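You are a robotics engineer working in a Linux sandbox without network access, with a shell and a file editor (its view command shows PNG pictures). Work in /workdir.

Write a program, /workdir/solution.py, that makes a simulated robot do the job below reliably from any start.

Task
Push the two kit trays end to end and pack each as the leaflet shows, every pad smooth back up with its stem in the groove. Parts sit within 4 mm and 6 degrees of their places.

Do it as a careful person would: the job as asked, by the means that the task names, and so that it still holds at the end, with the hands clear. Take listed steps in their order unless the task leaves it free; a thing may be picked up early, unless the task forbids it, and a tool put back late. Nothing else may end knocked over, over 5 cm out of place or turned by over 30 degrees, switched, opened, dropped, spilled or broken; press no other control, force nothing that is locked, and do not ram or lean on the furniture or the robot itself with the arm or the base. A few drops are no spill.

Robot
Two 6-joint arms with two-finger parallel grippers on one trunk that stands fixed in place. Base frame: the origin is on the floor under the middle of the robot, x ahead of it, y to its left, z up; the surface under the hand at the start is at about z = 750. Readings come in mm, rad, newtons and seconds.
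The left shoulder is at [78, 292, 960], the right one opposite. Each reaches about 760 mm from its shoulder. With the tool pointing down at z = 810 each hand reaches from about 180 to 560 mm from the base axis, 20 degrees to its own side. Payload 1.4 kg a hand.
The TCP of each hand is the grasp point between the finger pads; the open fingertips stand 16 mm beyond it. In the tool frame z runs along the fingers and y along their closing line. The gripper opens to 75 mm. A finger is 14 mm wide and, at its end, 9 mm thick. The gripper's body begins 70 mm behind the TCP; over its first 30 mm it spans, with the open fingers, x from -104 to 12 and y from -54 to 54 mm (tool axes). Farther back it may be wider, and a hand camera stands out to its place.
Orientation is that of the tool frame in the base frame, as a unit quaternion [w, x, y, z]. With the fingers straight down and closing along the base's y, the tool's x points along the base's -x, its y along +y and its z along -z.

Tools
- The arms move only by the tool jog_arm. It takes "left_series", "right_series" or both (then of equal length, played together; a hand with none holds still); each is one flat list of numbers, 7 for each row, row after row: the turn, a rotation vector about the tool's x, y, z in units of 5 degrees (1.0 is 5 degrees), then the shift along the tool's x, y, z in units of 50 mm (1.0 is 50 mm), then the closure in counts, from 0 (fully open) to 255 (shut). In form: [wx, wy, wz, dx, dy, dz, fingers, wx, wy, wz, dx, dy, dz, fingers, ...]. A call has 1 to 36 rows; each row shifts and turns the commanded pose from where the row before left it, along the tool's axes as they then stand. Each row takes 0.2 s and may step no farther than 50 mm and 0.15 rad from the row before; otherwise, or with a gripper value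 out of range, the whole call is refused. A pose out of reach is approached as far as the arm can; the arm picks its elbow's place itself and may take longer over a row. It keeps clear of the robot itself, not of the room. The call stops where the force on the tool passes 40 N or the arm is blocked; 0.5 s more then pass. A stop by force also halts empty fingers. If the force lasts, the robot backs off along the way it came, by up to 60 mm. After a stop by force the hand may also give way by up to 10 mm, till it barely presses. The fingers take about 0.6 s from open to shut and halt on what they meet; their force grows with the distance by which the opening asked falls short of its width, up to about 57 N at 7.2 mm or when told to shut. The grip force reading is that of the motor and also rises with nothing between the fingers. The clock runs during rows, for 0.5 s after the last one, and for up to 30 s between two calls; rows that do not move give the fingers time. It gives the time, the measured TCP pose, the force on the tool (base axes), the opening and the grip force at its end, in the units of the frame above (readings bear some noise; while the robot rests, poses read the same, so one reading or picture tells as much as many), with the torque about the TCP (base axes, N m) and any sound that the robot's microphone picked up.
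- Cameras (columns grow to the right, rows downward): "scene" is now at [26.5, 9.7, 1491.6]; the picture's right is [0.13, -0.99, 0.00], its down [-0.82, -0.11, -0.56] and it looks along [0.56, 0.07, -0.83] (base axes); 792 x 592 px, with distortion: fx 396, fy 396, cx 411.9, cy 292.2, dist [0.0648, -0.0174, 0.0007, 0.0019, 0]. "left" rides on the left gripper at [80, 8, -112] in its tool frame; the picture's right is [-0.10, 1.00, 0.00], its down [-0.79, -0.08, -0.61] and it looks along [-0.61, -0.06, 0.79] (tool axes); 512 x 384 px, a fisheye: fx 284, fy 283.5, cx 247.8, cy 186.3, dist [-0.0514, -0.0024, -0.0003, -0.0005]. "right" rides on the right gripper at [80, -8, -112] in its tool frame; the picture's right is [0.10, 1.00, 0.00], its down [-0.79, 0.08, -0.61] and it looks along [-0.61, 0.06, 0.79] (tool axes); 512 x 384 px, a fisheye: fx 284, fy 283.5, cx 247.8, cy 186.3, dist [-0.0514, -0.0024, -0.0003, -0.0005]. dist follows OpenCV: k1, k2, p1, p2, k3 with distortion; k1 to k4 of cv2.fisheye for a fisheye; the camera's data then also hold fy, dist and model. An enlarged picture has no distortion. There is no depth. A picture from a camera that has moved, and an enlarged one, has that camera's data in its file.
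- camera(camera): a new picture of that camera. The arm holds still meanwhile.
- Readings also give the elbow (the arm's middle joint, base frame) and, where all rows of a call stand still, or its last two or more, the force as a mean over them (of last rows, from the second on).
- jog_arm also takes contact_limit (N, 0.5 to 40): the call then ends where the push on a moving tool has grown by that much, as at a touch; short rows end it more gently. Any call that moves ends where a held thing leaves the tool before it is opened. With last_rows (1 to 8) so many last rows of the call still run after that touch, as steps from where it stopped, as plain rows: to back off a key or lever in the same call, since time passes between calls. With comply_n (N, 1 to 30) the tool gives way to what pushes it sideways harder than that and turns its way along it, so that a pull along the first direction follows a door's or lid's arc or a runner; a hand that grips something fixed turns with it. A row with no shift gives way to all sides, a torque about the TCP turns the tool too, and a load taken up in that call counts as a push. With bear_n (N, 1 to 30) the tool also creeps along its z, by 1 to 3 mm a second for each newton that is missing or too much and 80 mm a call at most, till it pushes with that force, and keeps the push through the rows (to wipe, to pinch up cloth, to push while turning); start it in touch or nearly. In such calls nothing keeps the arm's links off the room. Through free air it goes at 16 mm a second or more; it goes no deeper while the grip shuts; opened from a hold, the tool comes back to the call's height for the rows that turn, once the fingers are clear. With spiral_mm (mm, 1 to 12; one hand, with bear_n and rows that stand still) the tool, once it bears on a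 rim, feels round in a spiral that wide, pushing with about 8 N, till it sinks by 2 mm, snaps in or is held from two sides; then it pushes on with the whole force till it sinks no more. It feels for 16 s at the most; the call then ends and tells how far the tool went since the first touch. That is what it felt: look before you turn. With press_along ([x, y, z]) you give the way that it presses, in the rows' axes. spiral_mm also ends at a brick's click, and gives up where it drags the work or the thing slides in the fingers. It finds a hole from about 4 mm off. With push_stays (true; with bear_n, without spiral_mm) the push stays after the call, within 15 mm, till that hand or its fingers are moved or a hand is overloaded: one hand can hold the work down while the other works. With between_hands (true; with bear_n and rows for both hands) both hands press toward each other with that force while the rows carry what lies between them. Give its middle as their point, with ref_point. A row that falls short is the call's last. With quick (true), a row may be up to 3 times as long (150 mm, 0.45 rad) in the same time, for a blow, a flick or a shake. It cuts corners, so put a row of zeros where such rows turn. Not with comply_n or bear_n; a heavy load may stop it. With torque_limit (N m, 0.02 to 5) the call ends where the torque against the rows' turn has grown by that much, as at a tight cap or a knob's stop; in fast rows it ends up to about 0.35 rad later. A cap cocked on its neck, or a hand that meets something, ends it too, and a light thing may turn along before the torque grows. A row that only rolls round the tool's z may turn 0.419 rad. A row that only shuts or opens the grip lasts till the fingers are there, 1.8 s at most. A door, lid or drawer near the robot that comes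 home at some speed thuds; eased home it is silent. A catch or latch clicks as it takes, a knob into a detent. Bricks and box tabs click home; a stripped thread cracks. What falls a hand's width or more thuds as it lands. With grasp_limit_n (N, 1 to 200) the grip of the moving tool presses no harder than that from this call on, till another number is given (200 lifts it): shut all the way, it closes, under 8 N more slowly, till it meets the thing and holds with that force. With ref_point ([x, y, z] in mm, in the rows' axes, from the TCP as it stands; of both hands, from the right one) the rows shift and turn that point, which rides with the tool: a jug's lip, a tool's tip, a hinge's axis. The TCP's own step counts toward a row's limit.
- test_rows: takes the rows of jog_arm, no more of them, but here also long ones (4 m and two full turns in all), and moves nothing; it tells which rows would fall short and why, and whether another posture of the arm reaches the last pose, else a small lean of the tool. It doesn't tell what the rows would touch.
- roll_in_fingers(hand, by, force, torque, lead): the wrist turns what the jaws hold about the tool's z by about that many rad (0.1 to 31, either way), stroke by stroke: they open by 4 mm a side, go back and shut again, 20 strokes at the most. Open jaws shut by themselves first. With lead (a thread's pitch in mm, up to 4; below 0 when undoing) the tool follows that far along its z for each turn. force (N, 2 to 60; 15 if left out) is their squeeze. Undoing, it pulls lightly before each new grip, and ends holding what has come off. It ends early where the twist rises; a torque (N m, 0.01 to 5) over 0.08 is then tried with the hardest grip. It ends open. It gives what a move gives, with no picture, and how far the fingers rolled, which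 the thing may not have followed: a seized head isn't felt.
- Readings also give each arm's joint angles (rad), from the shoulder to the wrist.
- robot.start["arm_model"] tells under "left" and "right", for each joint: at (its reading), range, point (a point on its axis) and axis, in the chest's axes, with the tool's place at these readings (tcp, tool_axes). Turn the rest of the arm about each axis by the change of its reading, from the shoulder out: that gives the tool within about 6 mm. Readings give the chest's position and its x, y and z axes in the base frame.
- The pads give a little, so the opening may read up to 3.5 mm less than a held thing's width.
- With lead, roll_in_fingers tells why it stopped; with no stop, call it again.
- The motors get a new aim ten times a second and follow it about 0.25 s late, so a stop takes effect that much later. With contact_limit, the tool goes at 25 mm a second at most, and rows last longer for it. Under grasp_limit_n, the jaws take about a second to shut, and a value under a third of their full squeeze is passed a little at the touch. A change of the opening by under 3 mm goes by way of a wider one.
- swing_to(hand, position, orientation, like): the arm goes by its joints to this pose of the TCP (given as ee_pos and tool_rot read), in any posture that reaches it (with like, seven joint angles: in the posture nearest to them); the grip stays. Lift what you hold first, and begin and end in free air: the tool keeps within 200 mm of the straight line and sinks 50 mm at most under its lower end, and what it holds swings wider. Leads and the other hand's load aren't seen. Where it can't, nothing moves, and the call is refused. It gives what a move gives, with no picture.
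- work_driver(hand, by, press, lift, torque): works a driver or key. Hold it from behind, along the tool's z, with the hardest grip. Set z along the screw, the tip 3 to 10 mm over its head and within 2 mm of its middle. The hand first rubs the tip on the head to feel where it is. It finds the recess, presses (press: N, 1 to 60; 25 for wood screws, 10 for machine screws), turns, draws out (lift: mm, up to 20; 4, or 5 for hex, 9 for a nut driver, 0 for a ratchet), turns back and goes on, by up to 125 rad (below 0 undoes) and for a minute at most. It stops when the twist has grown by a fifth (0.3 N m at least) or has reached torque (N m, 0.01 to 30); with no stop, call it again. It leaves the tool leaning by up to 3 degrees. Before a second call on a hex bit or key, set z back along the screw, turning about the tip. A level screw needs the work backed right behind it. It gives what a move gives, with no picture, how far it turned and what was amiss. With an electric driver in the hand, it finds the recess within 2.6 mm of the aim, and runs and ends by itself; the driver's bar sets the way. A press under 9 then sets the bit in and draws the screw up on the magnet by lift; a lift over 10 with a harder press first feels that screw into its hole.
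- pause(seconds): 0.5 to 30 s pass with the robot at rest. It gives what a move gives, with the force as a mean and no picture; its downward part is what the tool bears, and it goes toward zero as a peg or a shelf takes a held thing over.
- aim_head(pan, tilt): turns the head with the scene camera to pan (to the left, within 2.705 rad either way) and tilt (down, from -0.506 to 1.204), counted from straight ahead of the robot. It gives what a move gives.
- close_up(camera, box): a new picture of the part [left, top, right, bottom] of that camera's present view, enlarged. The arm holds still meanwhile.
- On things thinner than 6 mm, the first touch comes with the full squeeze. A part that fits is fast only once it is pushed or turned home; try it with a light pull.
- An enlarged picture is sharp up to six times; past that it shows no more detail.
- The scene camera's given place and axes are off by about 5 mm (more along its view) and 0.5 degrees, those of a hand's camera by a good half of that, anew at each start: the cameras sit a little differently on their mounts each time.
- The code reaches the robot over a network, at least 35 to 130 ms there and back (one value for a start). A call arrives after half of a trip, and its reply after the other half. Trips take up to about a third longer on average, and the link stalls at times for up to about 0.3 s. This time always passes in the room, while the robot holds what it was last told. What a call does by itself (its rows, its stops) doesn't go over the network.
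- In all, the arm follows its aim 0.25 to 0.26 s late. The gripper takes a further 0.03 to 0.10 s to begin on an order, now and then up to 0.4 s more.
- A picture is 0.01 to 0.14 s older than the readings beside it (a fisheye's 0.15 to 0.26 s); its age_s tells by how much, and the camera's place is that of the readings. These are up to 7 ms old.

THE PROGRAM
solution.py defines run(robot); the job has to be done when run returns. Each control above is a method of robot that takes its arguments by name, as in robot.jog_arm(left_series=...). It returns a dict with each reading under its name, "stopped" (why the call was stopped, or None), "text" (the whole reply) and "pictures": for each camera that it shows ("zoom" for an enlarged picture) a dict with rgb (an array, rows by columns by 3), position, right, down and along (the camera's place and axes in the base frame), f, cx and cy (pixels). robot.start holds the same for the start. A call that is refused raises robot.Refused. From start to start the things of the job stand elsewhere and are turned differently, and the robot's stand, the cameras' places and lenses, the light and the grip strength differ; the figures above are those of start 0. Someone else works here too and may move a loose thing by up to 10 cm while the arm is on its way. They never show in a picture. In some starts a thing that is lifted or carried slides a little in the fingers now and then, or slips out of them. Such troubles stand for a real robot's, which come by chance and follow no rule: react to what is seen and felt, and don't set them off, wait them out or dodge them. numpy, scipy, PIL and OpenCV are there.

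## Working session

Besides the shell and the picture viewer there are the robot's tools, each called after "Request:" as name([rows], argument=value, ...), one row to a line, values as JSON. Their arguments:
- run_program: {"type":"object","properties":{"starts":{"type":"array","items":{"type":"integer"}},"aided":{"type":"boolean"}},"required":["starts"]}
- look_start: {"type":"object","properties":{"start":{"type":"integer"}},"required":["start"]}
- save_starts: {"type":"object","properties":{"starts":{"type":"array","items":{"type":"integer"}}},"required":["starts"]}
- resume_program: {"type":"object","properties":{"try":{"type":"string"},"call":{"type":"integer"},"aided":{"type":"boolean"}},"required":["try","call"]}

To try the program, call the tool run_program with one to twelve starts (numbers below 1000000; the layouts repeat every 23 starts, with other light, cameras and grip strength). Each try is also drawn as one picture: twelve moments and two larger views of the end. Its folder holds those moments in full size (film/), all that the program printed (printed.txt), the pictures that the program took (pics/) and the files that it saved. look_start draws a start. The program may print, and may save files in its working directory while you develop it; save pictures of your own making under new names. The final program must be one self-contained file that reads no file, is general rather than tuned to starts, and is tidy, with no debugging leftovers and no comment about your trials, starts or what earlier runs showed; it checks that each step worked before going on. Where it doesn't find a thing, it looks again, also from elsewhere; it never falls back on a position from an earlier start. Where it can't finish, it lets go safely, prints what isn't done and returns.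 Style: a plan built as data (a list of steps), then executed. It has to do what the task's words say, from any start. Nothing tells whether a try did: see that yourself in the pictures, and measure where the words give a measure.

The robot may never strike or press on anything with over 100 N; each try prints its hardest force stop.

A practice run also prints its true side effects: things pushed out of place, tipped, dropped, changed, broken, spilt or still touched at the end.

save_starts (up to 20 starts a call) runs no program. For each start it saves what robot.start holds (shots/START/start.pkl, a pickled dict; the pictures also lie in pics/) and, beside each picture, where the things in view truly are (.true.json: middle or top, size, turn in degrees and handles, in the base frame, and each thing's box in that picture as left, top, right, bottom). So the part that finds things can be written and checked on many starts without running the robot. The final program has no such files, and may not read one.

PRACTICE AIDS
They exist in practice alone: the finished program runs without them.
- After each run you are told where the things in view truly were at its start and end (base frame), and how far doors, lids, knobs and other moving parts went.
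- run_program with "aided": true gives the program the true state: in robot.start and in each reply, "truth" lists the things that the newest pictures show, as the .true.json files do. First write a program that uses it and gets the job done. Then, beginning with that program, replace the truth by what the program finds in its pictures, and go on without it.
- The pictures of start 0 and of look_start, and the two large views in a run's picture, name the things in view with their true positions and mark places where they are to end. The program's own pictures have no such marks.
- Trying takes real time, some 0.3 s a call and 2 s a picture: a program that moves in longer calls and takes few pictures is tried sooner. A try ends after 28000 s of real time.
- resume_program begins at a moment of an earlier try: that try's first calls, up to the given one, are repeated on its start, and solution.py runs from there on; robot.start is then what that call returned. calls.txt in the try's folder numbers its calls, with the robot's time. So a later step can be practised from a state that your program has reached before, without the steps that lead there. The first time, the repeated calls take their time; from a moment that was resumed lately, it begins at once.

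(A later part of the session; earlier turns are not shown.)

```bash
cd /workdir && ls -la . src dev v runs && cat src/10_geometry.py
```

```text
.:
total 48
drwxr-xr-x  9 agent agent 4096 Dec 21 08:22 .
drwxr-xr-x 22 root  root  4096 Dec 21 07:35 ..
drwxr-xr-x  2 agent agent 4096 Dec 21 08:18 dev
drwxr-xr-x  2 agent agent 4096 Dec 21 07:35 pics
drwxr-xr-x 10 agent agent 4096 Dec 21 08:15 runs
drwxr-xr-x 27 agent agent 4096 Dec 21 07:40 shots
-rw-r--r--  1 agent agent 5879 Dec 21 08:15 solution.py
drwxr-xr-x  2 agent agent 4096 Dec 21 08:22 src
drwxr-xr-x  3 agent agent 4096 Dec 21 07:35 start0
drwxr-xr-x  2 agent agent 4096 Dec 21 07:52 v

dev:
total 75972
drwxr-xr-x 2 agent agent     4096 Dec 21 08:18 .
drwxr-xr-x 9 agent agent     4096 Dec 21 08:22 ..
-rw-r--r-- 1 agent agent      874 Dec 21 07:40 base.py
-rw-r--r-- 1 agent agent     2996 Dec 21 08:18 cal8.pkl
-rw-r--r-- 1 agent agent     2250 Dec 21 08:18 cal8.py
-rw-r--r-- 1 agent agent     1865 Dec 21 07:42 cam.py
-rw-r--r-- 1 agent agent 18941780 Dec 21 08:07 cloud.npy
-rw-r--r-- 1 agent agent     4234 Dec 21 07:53 fit0.py
-rw-r--r-- 1 agent agent      921 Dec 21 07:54 fit1.py
-rw-r--r-- 1 agent agent      673 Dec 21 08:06 fuse.py
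-rw-r--r-- 1 agent agent     2083 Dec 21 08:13 kerr.py
-rw-r--r-- 1 agent agent     1451 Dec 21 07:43 kin.py
-rw-r--r-- 1 agent agent     1645 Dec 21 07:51 leaf.py
-rw-r--r-- 1 agent agent     4799 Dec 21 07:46 lib0.py
-rw-r--r-- 1 agent agent 58733676 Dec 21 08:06 mvs.pkl
-rw-r--r-- 1 agent agent     1353 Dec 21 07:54 mvs.py
-rw-r--r-- 1 agent agent     1718 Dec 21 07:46 planviews.py
-rw-r--r-- 1 agent agent      977 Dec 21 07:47 pv2.py
-rw-r--r-- 1 agent agent     2245 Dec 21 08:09 pv3.py
-rw-r--r-- 1 agent agent     2995 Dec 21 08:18 shp.py
-rw-r--r-- 1 agent agent     1248 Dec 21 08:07 slices.py
-rw-r--r-- 1 agent agent     1145 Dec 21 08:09 tours.txt
-rw-r--r-- 1 agent agent     1134 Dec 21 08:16 trk.py
-rw-r--r-- 1 agent agent     3070 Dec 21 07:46 v15.pkl
-rw-r--r-- 1 agent agent     6548 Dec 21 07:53 views0.pkl
-rw-r--r-- 1 agent agent     6120 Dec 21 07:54 views1.pkl

runs:
total 40
drwxr-xr-x 10 agent agent 4096 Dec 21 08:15 .
drwxr-xr-x  9 agent agent 4096 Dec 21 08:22 ..
drwxr-xr-x  3 agent agent 4096 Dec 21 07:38 002_start1
drwxr-xr-x  4 agent agent 4096 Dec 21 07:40 004_start0
drwxr-xr-x  4 agent agent 4096 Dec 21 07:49 005_start14
drwxr-xr-x  4 agent agent 4096 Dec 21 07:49 005_start15
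drwxr-xr-x  4 agent agent 4096 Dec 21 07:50 006_start15
drwxr-xr-x  4 agent agent 4096 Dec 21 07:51 007_start15
drwxr-xr-x  4 agent agent 4096 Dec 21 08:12 008_start15
drwxr-xr-x  4 agent agent 4096 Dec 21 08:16 009_start15

src:
total 36
drwxr-xr-x 2 agent agent  4096 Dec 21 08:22 .
drwxr-xr-x 9 agent agent  4096 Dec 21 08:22 ..
-rw-r--r-- 1 agent agent  6075 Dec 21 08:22 10_geometry.py
-rw-r--r-- 1 agent agent  3095 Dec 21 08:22 20_shapes.py
-rw-r--r-- 1 agent agent 15845 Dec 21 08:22 30_vision.py

v:
total 8144
drwxr-xr-x 2 agent agent    4096 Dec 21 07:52 .
drwxr-xr-x 9 agent agent    4096 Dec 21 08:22 ..
-rw-r--r-- 1 agent agent 1162323 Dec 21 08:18 a.png
-rw-r--r-- 1 agent agent 1164948 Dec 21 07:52 above.png
-rw-r--r-- 1 agent agent 1143412 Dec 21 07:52 above_raw.png
-rw-r--r-- 1 agent agent 2085743 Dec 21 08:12 b.png
-rw-r--r-- 1 agent agent 2762544 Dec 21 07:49 c.png
import math

import cv2
import numpy as np
from scipy.spatial import ConvexHull

DEG = math.pi / 180
TABLE = 750.0


# ---------------------------------------------------------------- poses

def pose(shift=(0, 0, 0), turn=(0, 0, 0)):
    """A 4 x 4 pose from a shift (mm) and a rotation vector (rad)."""
    out = np.eye(4)
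    out[:3, :3] = cv2.Rodrigues(np.array(turn, float))[0]
    out[:3, 3] = shift
    return out


def about(axis, degrees):
    return pose(turn=np.eye(3)["xyz".index(axis)] * degrees * DEG)


def inverse(frame):
    out = np.eye(4)
    out[:3, :3] = frame[:3, :3].T
    out[:3, 3] = -frame[:3, :3].T @ frame[:3, 3]
    return out


def from_six(six):
    return pose(six[:3], six[3:])


def to_six(frame):
    """The shift and the rotation vector of a pose."""
    turn = frame[:3, :3]
    sine = np.array([turn[2, 1] - turn[1, 2], turn[0, 2] - turn[2, 0], turn[1, 0] - turn[0, 1]]) / 2
    size, cosine = np.linalg.norm(sine), (np.trace(turn) - 1) / 2
    if size < 1e-4:
        return np.r_[frame[:3, 3], sine if cosine > 0 else cv2.Rodrigues(turn)[0].ravel()]
    return np.r_[frame[:3, 3], sine * math.atan2(size, cosine) / size]


def difference(goal, now):
    """The shift and the turn, in base axes, that lead from one pose to another."""
    return np.r_[goal[:3, 3] - now[:3, 3], to_six(goal @ inverse(now))[3:]]


def moved(frame, shift=(0, 0, 0), turn=(0, 0, 0)):
    """A pose shifted along the base axes and turned about its own origin."""
    out = pose(turn=turn) @ frame
    out[:3, 3] = frame[:3, 3] + shift
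    return out


def carry(frame, points):
    return np.asarray(points, float) @ frame[:3, :3].T + frame[:3, 3]


def flat(x, y, z, degrees):
    return pose((x, y, z), (0, 0, degrees * DEG))


def heading(frame):
    """Where a pose's x axis points, in degrees."""
    return math.degrees(math.atan2(frame[1, 0] - frame[0, 1], frame[0, 0] + frame[1, 1]))


def wrapped(degrees):
    return (degrees + 180) % 360 - 180


def frame_of(axes, position):
    """A pose from three measured axes (rows) and a position."""
    left, _, right = np.linalg.svd(np.array(axes, float).T)
    out = pose(position)
    out[:3, :3] = left @ right
    return out


def quaternion_pose(position, quaternion):
    w, vector = quaternion[0], np.array(quaternion[1:], float)
    size = np.linalg.norm(vector) + 1e-12
    return pose(position, vector / size * 2 * math.atan2(size, w))


def sigmas(shift, degrees):
    """Six standard deviations from shifts in mm and turns in degrees."""
    return np.r_[np.broadcast_to(shift, 3), np.broadcast_to(degrees, 3) * DEG]


# ---------------------------------------------------------------- kinematics

class Chain:
    """The six joints of one arm."""

    JOINTS = [0, 1, 3, 4, 5, 6]

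    def __init__(self, start, side):
        model = start["arm_model"][side]
        chest = frame_of(start["chest axes"], start["chest position"])
        self.rest = np.array(model["at"])[self.JOINTS]
        self.range = np.array(model["range"])[self.JOINTS]
        self.points = carry(chest, np.array(model["point"])[self.JOINTS])
        self.axes = np.array(model["axis"])[self.JOINTS] @ chest[:3, :3].T
        self.axes /= np.linalg.norm(self.axes, axis=1, keepdims=True)
        self.tool = chest @ frame_of(model["tool_axes"], model["tcp"])

    def links(self, angles):
        """The tool's pose, and a point on and the direction of each joint's axis."""
        frame, points, axes = np.eye(4), [], []
        for point, axis, angle in zip(self.points, self.axes, angles - self.rest):
            points.append(frame[:3, :3] @ point + frame[:3, 3])
            axes.append(frame[:3, :3] @ axis)
            step = pose(turn=axis * angle)
            step[:3, 3] = point - step[:3, :3] @ point
            frame = frame @ step
        return frame @ self.tool, np.array(points), np.array(axes)

    def forward(self, angles):
        return self.links(angles)[0]

    def jacobian(self, angles):
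        tool, points, axes = self.links(angles)
        return tool, np.vstack([np.cross(axes, tool[:3, 3] - points).T, axes.T])

    def weight(self, angles, load):
        """The rough torque of gravity (N m) on each joint, with a load in kg."""
        tool, points, axes = self.links(angles)
        masses = [(0.9, (points[1] + points[2]) / 2, 2), (0.9, (points[2] + points[3]) / 2, 3),
                  (0.4, points[3], 3), (0.4, points[4], 4),
                  (0.9, carry(tool, (-35, 0, -100)), 6), (load, tool[:3, 3], 6)]
        torque = np.zeros(6)
        for mass, centre, joints in masses:
            lever = centre - points[:joints]
            torque[:joints] += mass * 9.81e-3 * (lever[:, 0] * axes[:joints, 1] - lever[:, 1] * axes[:joints, 0])
        return torque

    def solve(self, goal, seed=None, margin=0.0):
        """Joint angles for a pose, and by how much (mm) they miss it."""
        low, high = self.range[:, 0] + margin, self.range[:, 1] - margin
        low[2] = max(low[2], 0.32 + margin)
        angles = np.clip(self.guess(goal) if seed is None else seed, low, high)
        scale = np.array([1, 1, 1, 200, 200, 200])
        for _ in range(40):
            tool, jacobian = self.jacobian(angles)
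            error, jacobian = difference(goal, tool) * scale, jacobian * scale[:, None]
            step = np.linalg.solve(jacobian.T @ jacobian + 5 * np.eye(6), jacobian.T @ error)
            before = angles
            angles = np.clip(angles + step * min(1, 0.5 / (np.abs(step).max() + 1e-9)), low, high)
            if np.abs(angles - before).max() < 5e-5:
                break
        return angles, float(np.linalg.norm(error))

    def guess(self, goal):
        """Angles with the elbow up that come near a pose."""
        wrist = carry(goal, (-44, 0, -166)) - self.points[0]
        angles = np.array([math.atan2(wrist[1], wrist[0]) * self.axes[0, 2], 0.5, 1.5, 1.0, math.pi / 2, 0.0])
        tool, _, axes = self.links(angles)
        angles[5] = math.radians(heading(inverse(tool) @ goal)) * np.sign(axes[5] @ tool[:3, 2])
        return angles
```

```bash
cd /workdir && cat src/20_shapes.py && cat src/30_vision.py
```

```text
# ---------------------------------------------------------------- shapes
# Each shape is a set of convex solids. A tray's frame lies under its middle, x away from the
# groove's side and y towards the cable's end; a part's axes are those of its tray when packed.

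def block(xs, ys, zs):
    return np.array([(x, y, z) for x in xs for y in ys for z in zs], float)


def slab(half_x, half_y, radius, levels, centre=(0, 0)):
    """An upright solid with rounded corners; levels are (height, inset) pairs."""
    angles = np.arange(32) * math.pi / 16 + math.pi / 32
    ring = np.c_[np.cos(angles), np.sin(angles)]
    core = np.sign(ring) * (half_x - radius, half_y - radius) + centre
    return np.vstack([np.c_[core + ring * (radius - inset), np.full(32, z)] for z, inset in levels])


def peg(centre, radius, low, high):
    return slab(radius, radius, radius, [(low, 0), (high, 0)], centre)


def axle(levels):
    """A round solid along y; levels are (y, radius) pairs."""
    angles = np.arange(48) * math.pi / 24
    return np.vstack([np.c_[r * np.cos(angles), np.full(48, y), r * np.sin(angles)] for y, r in levels])


def prism(profile, ys):
    return np.array([(x, y, z) for x, z in profile for y in ys], float)


def planes_of(solid):
    return np.unique(ConvexHull(solid).equations.round(3), axis=0)


class Shape:
    """tone: its colour; step: the spacing of outline points; rough: how far (mm) the real outline
    strays; share and length: how much of the outline must be found; drawn: how many of the
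    solids give an outline; walls: what hides other things, where not the solids themselves."""

    def __init__(self, solids, tone, step=2.0, rough=0.15, share=0.5, length=60, drawn=None, walls=None):
        self.solids, self.tone, self.step, self.rough = solids, tone, step, rough
        self.share, self.length, self.drawn = share, length, drawn
        self.planes = [planes_of(solid) for solid in solids]
        self.blockers = [planes_of(solid) for solid in walls] if walls else self.planes
        self.points = np.vstack(solids)
        self.middle = (self.points.min(0) + self.points.max(0)) / 2


TRAY = Shape(
    [slab(73.5, 117.5, 10.5, [(97, 0), (100, 0), (101.5, 0.4), (102.6, 1.5), (103, 3)])], "pulp",
    step=4.0, rough=0.25, length=160,
    walls=[block((-73, 73), (107, 117), (97, 103)), block((-73, 73), (-117, -106), (97, 103)),
           block((-73, -63), (-117, 117), (97, 103)), block((64, 73), (-117, 117), (97, 103)),
           block((-66, 66), (106, 109), (30, 100)), block((-66, 66), (-108, -105), (0, 100)),
           block((-66, -63), (-108, 108), (30, 100)), block((-66, -33), (-66, 28), (30, 100)),
           block((-66, -33), (70, 85), (30, 100)), block((12, 34), (-4, 28), (30, 96)),
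           block((12, 34), (-80, -44), (30, 96)), block((12, 66), (-80, 28), (30, 69)),
           block((34, 66), (17, 30), (30, 100)), block((57, 66), (-80, -14), (30, 94)),
           block((34, 66), (28, 71), (30, 87)), block((12, 66), (69, 107), (30, 60))])
BOARD = Shape([block((-150, 150), (-65, 65), (2, 6))], "grey", step=4.0, length=160)

# ---------------------------------------------------------------- pictures

class View:
    """A picture with its lens; arm is the arm that carried the camera, if any."""

    def __init__(self, picture, arm=None):
        self.rgb = picture["rgb"]
        self.size = np.array(self.rgb.shape[1::-1])
        self.model, self.dist = picture.get("model"), picture.get("dist")
        self.focal = np.array([picture["f"], picture.get("fy", picture["f"])])
        self.centre = np.array([picture["cx"], picture["cy"]])
        self.given = frame_of([picture[key] for key in ("right", "down", "along")], picture["position"])
        self.arm = arm
        if arm:
            self.angles = arm.chain.solve(self.given @ inverse(arm.mount), arm.angles)[0]
        self.tones, self.slopes = {}, {}

    def pixels(self, points):
        """Where points in the camera's frame appear."""
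        radius = np.hypot(points[..., :1], points[..., 1:2]) + 1e-9
        if self.model == "fisheye":
            angle = np.arctan2(radius, points[..., 2:])
            bent = np.minimum(angle, 1.5) ** 2
            plane = points[..., :2] / radius * angle * np.polyval([*self.dist[::-1], 1], bent)
        else:
            plane = points[..., :2] / np.maximum(points[..., 2:], 1)
        if self.model == "radial":
            k1, k2, p1, p2, k3 = self.dist
            x, y = plane[..., :1], plane[..., 1:]
            r2 = np.minimum(x * x + y * y, 3)
            plane = plane * (1 + k1 * r2 + k2 * r2 ** 2 + k3 * r2 ** 3) + np.concatenate(
                [2 * p1 * x * y + p2 * (r2 + 2 * x * x), p1 * (r2 + 2 * y * y) + 2 * p2 * x * y], -1)
        return plane * self.focal + self.centre

    def shows(self, pixels, border=4):
        inside = ((pixels > border) & (pixels < self.size - 1 - border)).all(-1)
        if self.model == "fisheye":
            inside &= np.linalg.norm(pixels - self.centre, axis=-1) < 0.93 * self.focal[0]
        return inside

    def tone(self, name):
        """A grey picture in which things of that colour stand out bright."""
        if name not in self.tones:
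            red, green, blue = cv2.split(cv2.GaussianBlur(self.rgb.astype(np.float32), (0, 0), 0.6))
            colour = np.maximum(np.maximum(green - red, red - blue), 0)
            self.tones[name] = {"dark": lambda: -(green + 1.5 * colour),
                                "pulp": lambda: red + np.maximum(red - blue, 0),
                                "grey": lambda: green - np.minimum(1.5 * colour, green)}[name]()
        return self.tones[name]

    def slope(self, name, blur):
        """The tone's gradient, scaled so that any clear edge has about length 1."""
        if (name, blur) not in self.slopes:
            tone = cv2.GaussianBlur(self.tone(name), (0, 0), blur)
            slope = np.dstack([cv2.Sobel(tone, -1, 1, 0), cv2.Sobel(tone, -1, 0, 1)]) * blur / 8
            floor = 0.04 * (np.abs(tone) + 30)
            self.slopes[name, blur] = slope / (np.linalg.norm(slope, axis=2) + floor)[..., None]
        return self.slopes[name, blur]


def sample(image, pixels):
    pixels = pixels.astype(np.float32)
    return cv2.remap(image, pixels[..., 0], pixels[..., 1], cv2.INTER_LINEAR, borderMode=cv2.BORDER_REPLICATE)


def crossing(planes, eye, rays, margin):
    """How far along each ray it enters a convex solid; infinite where it misses."""
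    towards = rays @ planes[:, :3].T
    towards[np.abs(towards) < 1e-9] = 1e-9
    depth = (margin - planes[:, :3] @ eye - planes[:, 3]) / towards
    enter = np.where(towards < 0, depth, 0).max(1)
    return np.where(enter < np.where(towards > 0, depth, np.inf).min(1), enter, np.inf)


def outline(shape, relative, step):
    """Points and tangents, in a shape's frame, of its outline as seen from a camera."""
    eye = inverse(relative)[:3, 3]
    points, tangents = [], []
    for index, solid in enumerate(shape.solids[:shape.drawn]):
        seen = carry(relative, solid)
        axis = seen.mean(0) / np.linalg.norm(seen.mean(0))
        across = np.cross((0, 1, 0), axis)
        plane = seen @ np.array([across, np.cross(axis, across)]).T / np.maximum(seen @ axis, 1)[:, None]
        corners = solid[cv2.convexHull((plane * 1000).astype(np.float32), returnPoints=False)[:, 0]]
        sides = np.roll(corners, -1, 0) - corners
        ends = np.r_[0, np.cumsum(np.linalg.norm(sides, axis=1))]
        along = np.arange(step / 2, ends[-1], step)
        side = np.searchsorted(ends, along) - 1
        tangent = sides[side] / np.diff(ends)[side, None]
        point = corners[side] + tangent * (along - ends[side])[:, None]
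        free = np.ones(len(point), bool)
        for other, planes in enumerate(shape.planes):
            if other != index:
                free &= np.isinf(crossing(planes, eye, point - eye, 0.4))
        points.append(point[free])
        tangents.append(tangent[free])
    return np.vstack(points), np.vstack(tangents)


def edges(view, shape, relative, others, margin=2.0):
    """The unhidden outline: its points, pixels, outward normals and the pixels' Jacobians."""
    points, tangents = outline(shape, relative, shape.step)
    seen = carry(relative, points)
    free = view.shows(view.pixels(seen)) & (seen[:, 2] > 10)
    for other, place in others:
        back = inverse(place)
        rays = seen @ back[:3, :3].T
        alike = other.tone == shape.tone != "pulp"
        for planes in other.blockers:
            free &= crossing(planes, back[:3, 3], rays, margin if other.tone != "pulp" else 0) > (1e9 if alike else 1)
    points, tangents, seen = points[free], tangents[free], seen[free]
    pixels = view.pixels(seen)
    slope = np.stack([view.pixels(seen + axis * 0.01) - pixels for axis in relative[:3, :3].T], 2) / 0.01
    along = np.einsum("nij,nj->ni", slope, tangents)
    normals = along[:, ::-1] * (1, -1) / (np.linalg.norm(along, axis=1, keepdims=True) + 1e-9)
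    return points, pixels, normals, np.concatenate([slope, np.cross(points[:, None], slope)], 2)


def nearest_edge(tone, pixels, normals, reach):
    """Offset along each normal of the best fall in tone within reach, and its contrast."""
    offsets = np.arange(-reach - 1, reach + 1.01, 0.5)
    values = sample(tone, pixels[:, None] + offsets[None, :, None] * normals[:, None])
    fall, offsets = values[:, :-4] - values[:, 4:], offsets[2:-2]
    level = np.abs(values[:, :-4]) + np.abs(values[:, 4:]) + 40
    peak = (fall[:, 1:-1] >= fall[:, :-2]) & (fall[:, 1:-1] > fall[:, 2:])
    merit = np.where(peak, np.minimum(fall / level, 0.2)[:, 1:-1], 0) * np.exp(-(offsets[1:-1] / reach) ** 2)
    rows, best = np.arange(len(pixels)), merit.argmax(1) + 1
    before, top, after = (fall[rows, best + i] for i in (-1, 0, 1))
    fine = np.clip(0.5 * (before - after) / np.minimum(before - 2 * top + after, -1e-6), -1, 1)
    return offsets[best] + 0.5 * fine, np.where(merit.max(1) > 0, top / level[rows, best], 0)


def scatter(view, shape, relative, spread, others):
    """The most likely offset of a shape's pose, by trying many within its spread."""
    _, pixels, normals, jacobian = edges(view, shape, relative, others)
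    if len(pixels) < 12:
        return np.zeros(6)
    keep = np.linspace(0, len(pixels) - 1, min(len(pixels), 110)).astype(int)
    pixels, normals, jacobian = pixels[keep], normals[keep], jacobian[keep].reshape(-1, 6)
    root = np.linalg.cholesky(spread)
    moves = (jacobian @ root).astype(np.float32)
    width = math.sqrt((moves ** 2).sum() / len(keep))
    blur = max(1.0, min(4.0, round(width / 4)))
    random = np.random.default_rng(0)
    tried = random.standard_normal((int(np.clip(40 * (width / blur) ** 2, 600, 12000)), 6)) * 1.3
    _, gains, directions = np.linalg.svd(moves / math.sqrt(len(keep)), full_matrices=False)
    for blur in (blur, max(1.0, blur / 2), max(1.0, blur / 2), 1.0):
        where = pixels + (tried.astype(np.float32) @ moves.T).reshape(len(tried), -1, 2)
        match = -(sample(view.slope(shape.tone, blur), where) * normals).sum(2)
        score = (match * np.abs(match)).mean(1) - 0.004 * (tried ** 2).sum(1)
        best = tried[np.argsort(-score)[:25]]
        jitter = random.standard_normal((25, 40, 6)) * np.minimum(0.5 * blur / (gains + 1e-9), 0.5)
        jitter[:, 0] = 0
        tried = (best[:, None] + jitter @ directions).reshape(-1, 6)
    return root @ best[0]


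def register(view, shape, relative, spread, others):
    """Fit a shape's outline to a picture.

    Returns the pose seen from the camera, the information that the edges hold on it, their
    pull away from it, the share of the outline that was found and the outline's length in mm.
    """
    spread = spread + np.diag(sigmas(0.05, 0.02) ** 2)
    offset = scatter(view, shape, relative, spread, others)
    prior, tone = np.linalg.inv(spread), view.tone(shape.tone)
    scale = view.focal[0] / np.linalg.norm(carry(relative, shape.middle))
    noise = math.hypot(0.3, shape.rough * scale)
    for reach in np.maximum((5, 4, 3, 3, 2.5), 3 * noise).round(0):
        points, pixels, normals, jacobian = edges(view, shape, relative @ from_six(offset), others)
        if len(points) < 12:
            return None
        gap, contrast = nearest_edge(tone, pixels, normals, reach)
        rows, step = np.einsum("ni,nij->nj", normals, jacobian), np.zeros(6)
        for _ in range(4):
            miss = gap - rows @ step
            weight = np.clip(contrast / 0.06, 0, 1) ** 2 / (1 + (miss / max(noise, reach / 5)) ** 2) ** 2
            weight *= shape.step / 12 / noise ** 2
            information, pull = rows.T @ (rows * weight[:, None]), rows.T @ (weight * gap)
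            step = np.linalg.solve(information + prior, pull - prior @ offset)
        offset = to_six(from_six(offset) @ from_six(step))
    found = (np.abs(gap - rows @ step) < 2.2 * noise) & (contrast > 0.03)
    return relative @ from_six(offset), information, pull - information @ step, found.mean(), len(found) * shape.step


# ---------------------------------------------------------------- what the robot believes

class Thing:
    """Something with a shape; its pose counts from the base, or from the hand that holds it."""

    def __init__(self, name, shape):
        self.name, self.shape = name, shape
        self.frame, self.holder = None, None


class World:
    """One Kalman filter over the errors of the cameras and arms and the poses of all things."""

    JOINT_ERROR = np.array([0.6, 1.0, 1.5, 3.0, 3.0, 3.0]) * DEG
    JOINT_SAG = np.array([0.01, 0.1, 0.1, 0.6, 0.6, 0.3]) * DEG
    PLAY = sigmas(0.9, 0.25)

    def __init__(self):
        self.mean, self.cov, self.blocks = np.zeros(0), np.zeros((0, 0)), {}
        self.things, self.arms = [], []
        self.forget("scene", sigmas((3.5, 3.5, 6), 0.5))

    def add_arm(self, arm):
        self.arms.append(arm)
        for part, spread in (("joints", self.JOINT_ERROR), ("sag", self.JOINT_SAG), ("stand", sigmas(1.5, 0.1)),
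                             ("play", self.PLAY), ("mount", sigmas(2.0, 0.25))):
            self.forget((arm, part), spread)

    def forget(self, key, spread):
        """Start six numbers of the state afresh."""
        if key not in self.blocks:
            self.blocks[key] = np.arange(6) + len(self.mean)
            self.mean, self.cov = np.pad(self.mean, (0, 6)), np.pad(self.cov, (0, 6))
        block = self.blocks[key]
        self.mean[block], self.cov[block], self.cov[:, block] = 0, 0, 0
        self.cov[block, block] = spread ** 2

    def loosen(self, key, spread):
        block = self.blocks[key]
        self.cov[block, block] += spread ** 2

    def fade(self, arm, travel):
        """An arm's play changes as it moves."""
        block, kept = self.blocks[arm, "play"], math.exp(-travel / 200)
        self.mean[block] *= kept
        self.cov[block] *= kept
        self.cov[:, block] *= kept
        self.loosen((arm, "play"), self.PLAY * math.sqrt(1 - kept ** 2))

    def put(self, thing, frame, spread, holder=None):
        """Take a thing to be at a pose in the base frame."""
        if thing not in self.things:
            self.things.append(thing)
        thing.frame, thing.holder = inverse(self.hand(holder)) @ frame if holder else frame, holder
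        self.forget(thing, spread)

    def drop(self, thing):
        if thing in self.things:
            self.things.remove(thing)
        thing.frame, thing.holder = None, None

    def value(self, key):
        return self.mean[self.blocks[key]]

    def hand(self, arm, angles=None):
        """The true pose of a hand at these joint readings."""
        angles = arm.angles if angles is None else angles
        bent = angles + self.value((arm, "joints")) + self.value((arm, "sag")) * arm.weight(angles)
        stand, play = self.value((arm, "stand")), self.value((arm, "play"))
        tool = arm.chain.forward(bent)
        tool = moved(tool, stand[:3] + np.cross(stand[3:], tool[:3, 3] - arm.chain.points[0]), stand[3:])
        return moved(tool, play[:3], play[3:])

    def eye(self, view):
        if view.arm:
            return self.hand(view.arm, view.angles) @ view.arm.mount @ from_six(self.value((view.arm, "mount")))
        return view.given @ from_six(self.value("scene"))

    def place(self, thing):
        own = thing.frame @ from_six(self.value(thing))
        return self.hand(thing.holder) @ own if thing.holder else own

    def relative(self, view, thing):
        if view.arm and thing.holder is view.arm:
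            mount = view.arm.mount @ from_six(self.value((view.arm, "mount")))
            return inverse(mount) @ thing.frame @ from_six(self.value(thing))
        return inverse(self.eye(view)) @ self.place(thing)

    def sensitivity(self, view, thing, about_pose):
        """A thing's pose in a view, counted from about_pose, and its Jacobian by the state."""
        keys = [thing, (view.arm, "mount") if view.arm else "scene"]
        for arm in {view.arm} ^ {thing.holder}:
            keys += [(arm, part) for part in ("joints", "sag", "stand", "play")] if arm else []
        back = inverse(about_pose)
        here = to_six(back @ self.relative(view, thing))
        jacobian = np.zeros((6, len(self.mean)))
        for index in np.concatenate([self.blocks[key] for key in keys]):
            self.mean[index] += 1e-3
            jacobian[:, index] = (to_six(back @ self.relative(view, thing)) - here) / 1e-3
            self.mean[index] -= 1e-3
        return here, jacobian

    def match(self, view, thing):
        """Fit a thing in a picture, near where it is believed to be."""
        expected = self.relative(view, thing)
        jacobian = self.sensitivity(view, thing, expected)[1]
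        others = [(other.shape, self.relative(view, other)) for other in self.things if other is not thing]
        return register(view, thing.shape, expected, jacobian @ self.cov @ jacobian.T, others)

    def observe(self, view, thing):
        """Find a thing in a picture and learn from it; False where it isn't there."""
        fit = self.match(view, thing)
        if fit is None or fit[3] < thing.shape.share or fit[4] < thing.shape.length:
            return False
        self.learn(view, thing, *fit[:3])
        return True

    def learn(self, view, thing, fitted, information, pull):
        soften = np.linalg.inv(np.eye(6) + information @ np.diag(sigmas(0.15, 0.08) ** 2))
        information, pull, before = soften @ information, soften @ pull, self.mean.copy()
        for _ in range(3):
            here, jacobian = self.sensitivity(view, thing, fitted)
            shared = self.cov @ jacobian.T
            gain = shared @ np.linalg.inv(np.eye(6) + information @ jacobian @ shared)
            self.mean = before + gain @ (pull - information @ (here + jacobian @ (before - self.mean)))
        self.cov -= gain @ information @ shared.T
        self.cov = (self.cov + self.cov.T) / 2
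```

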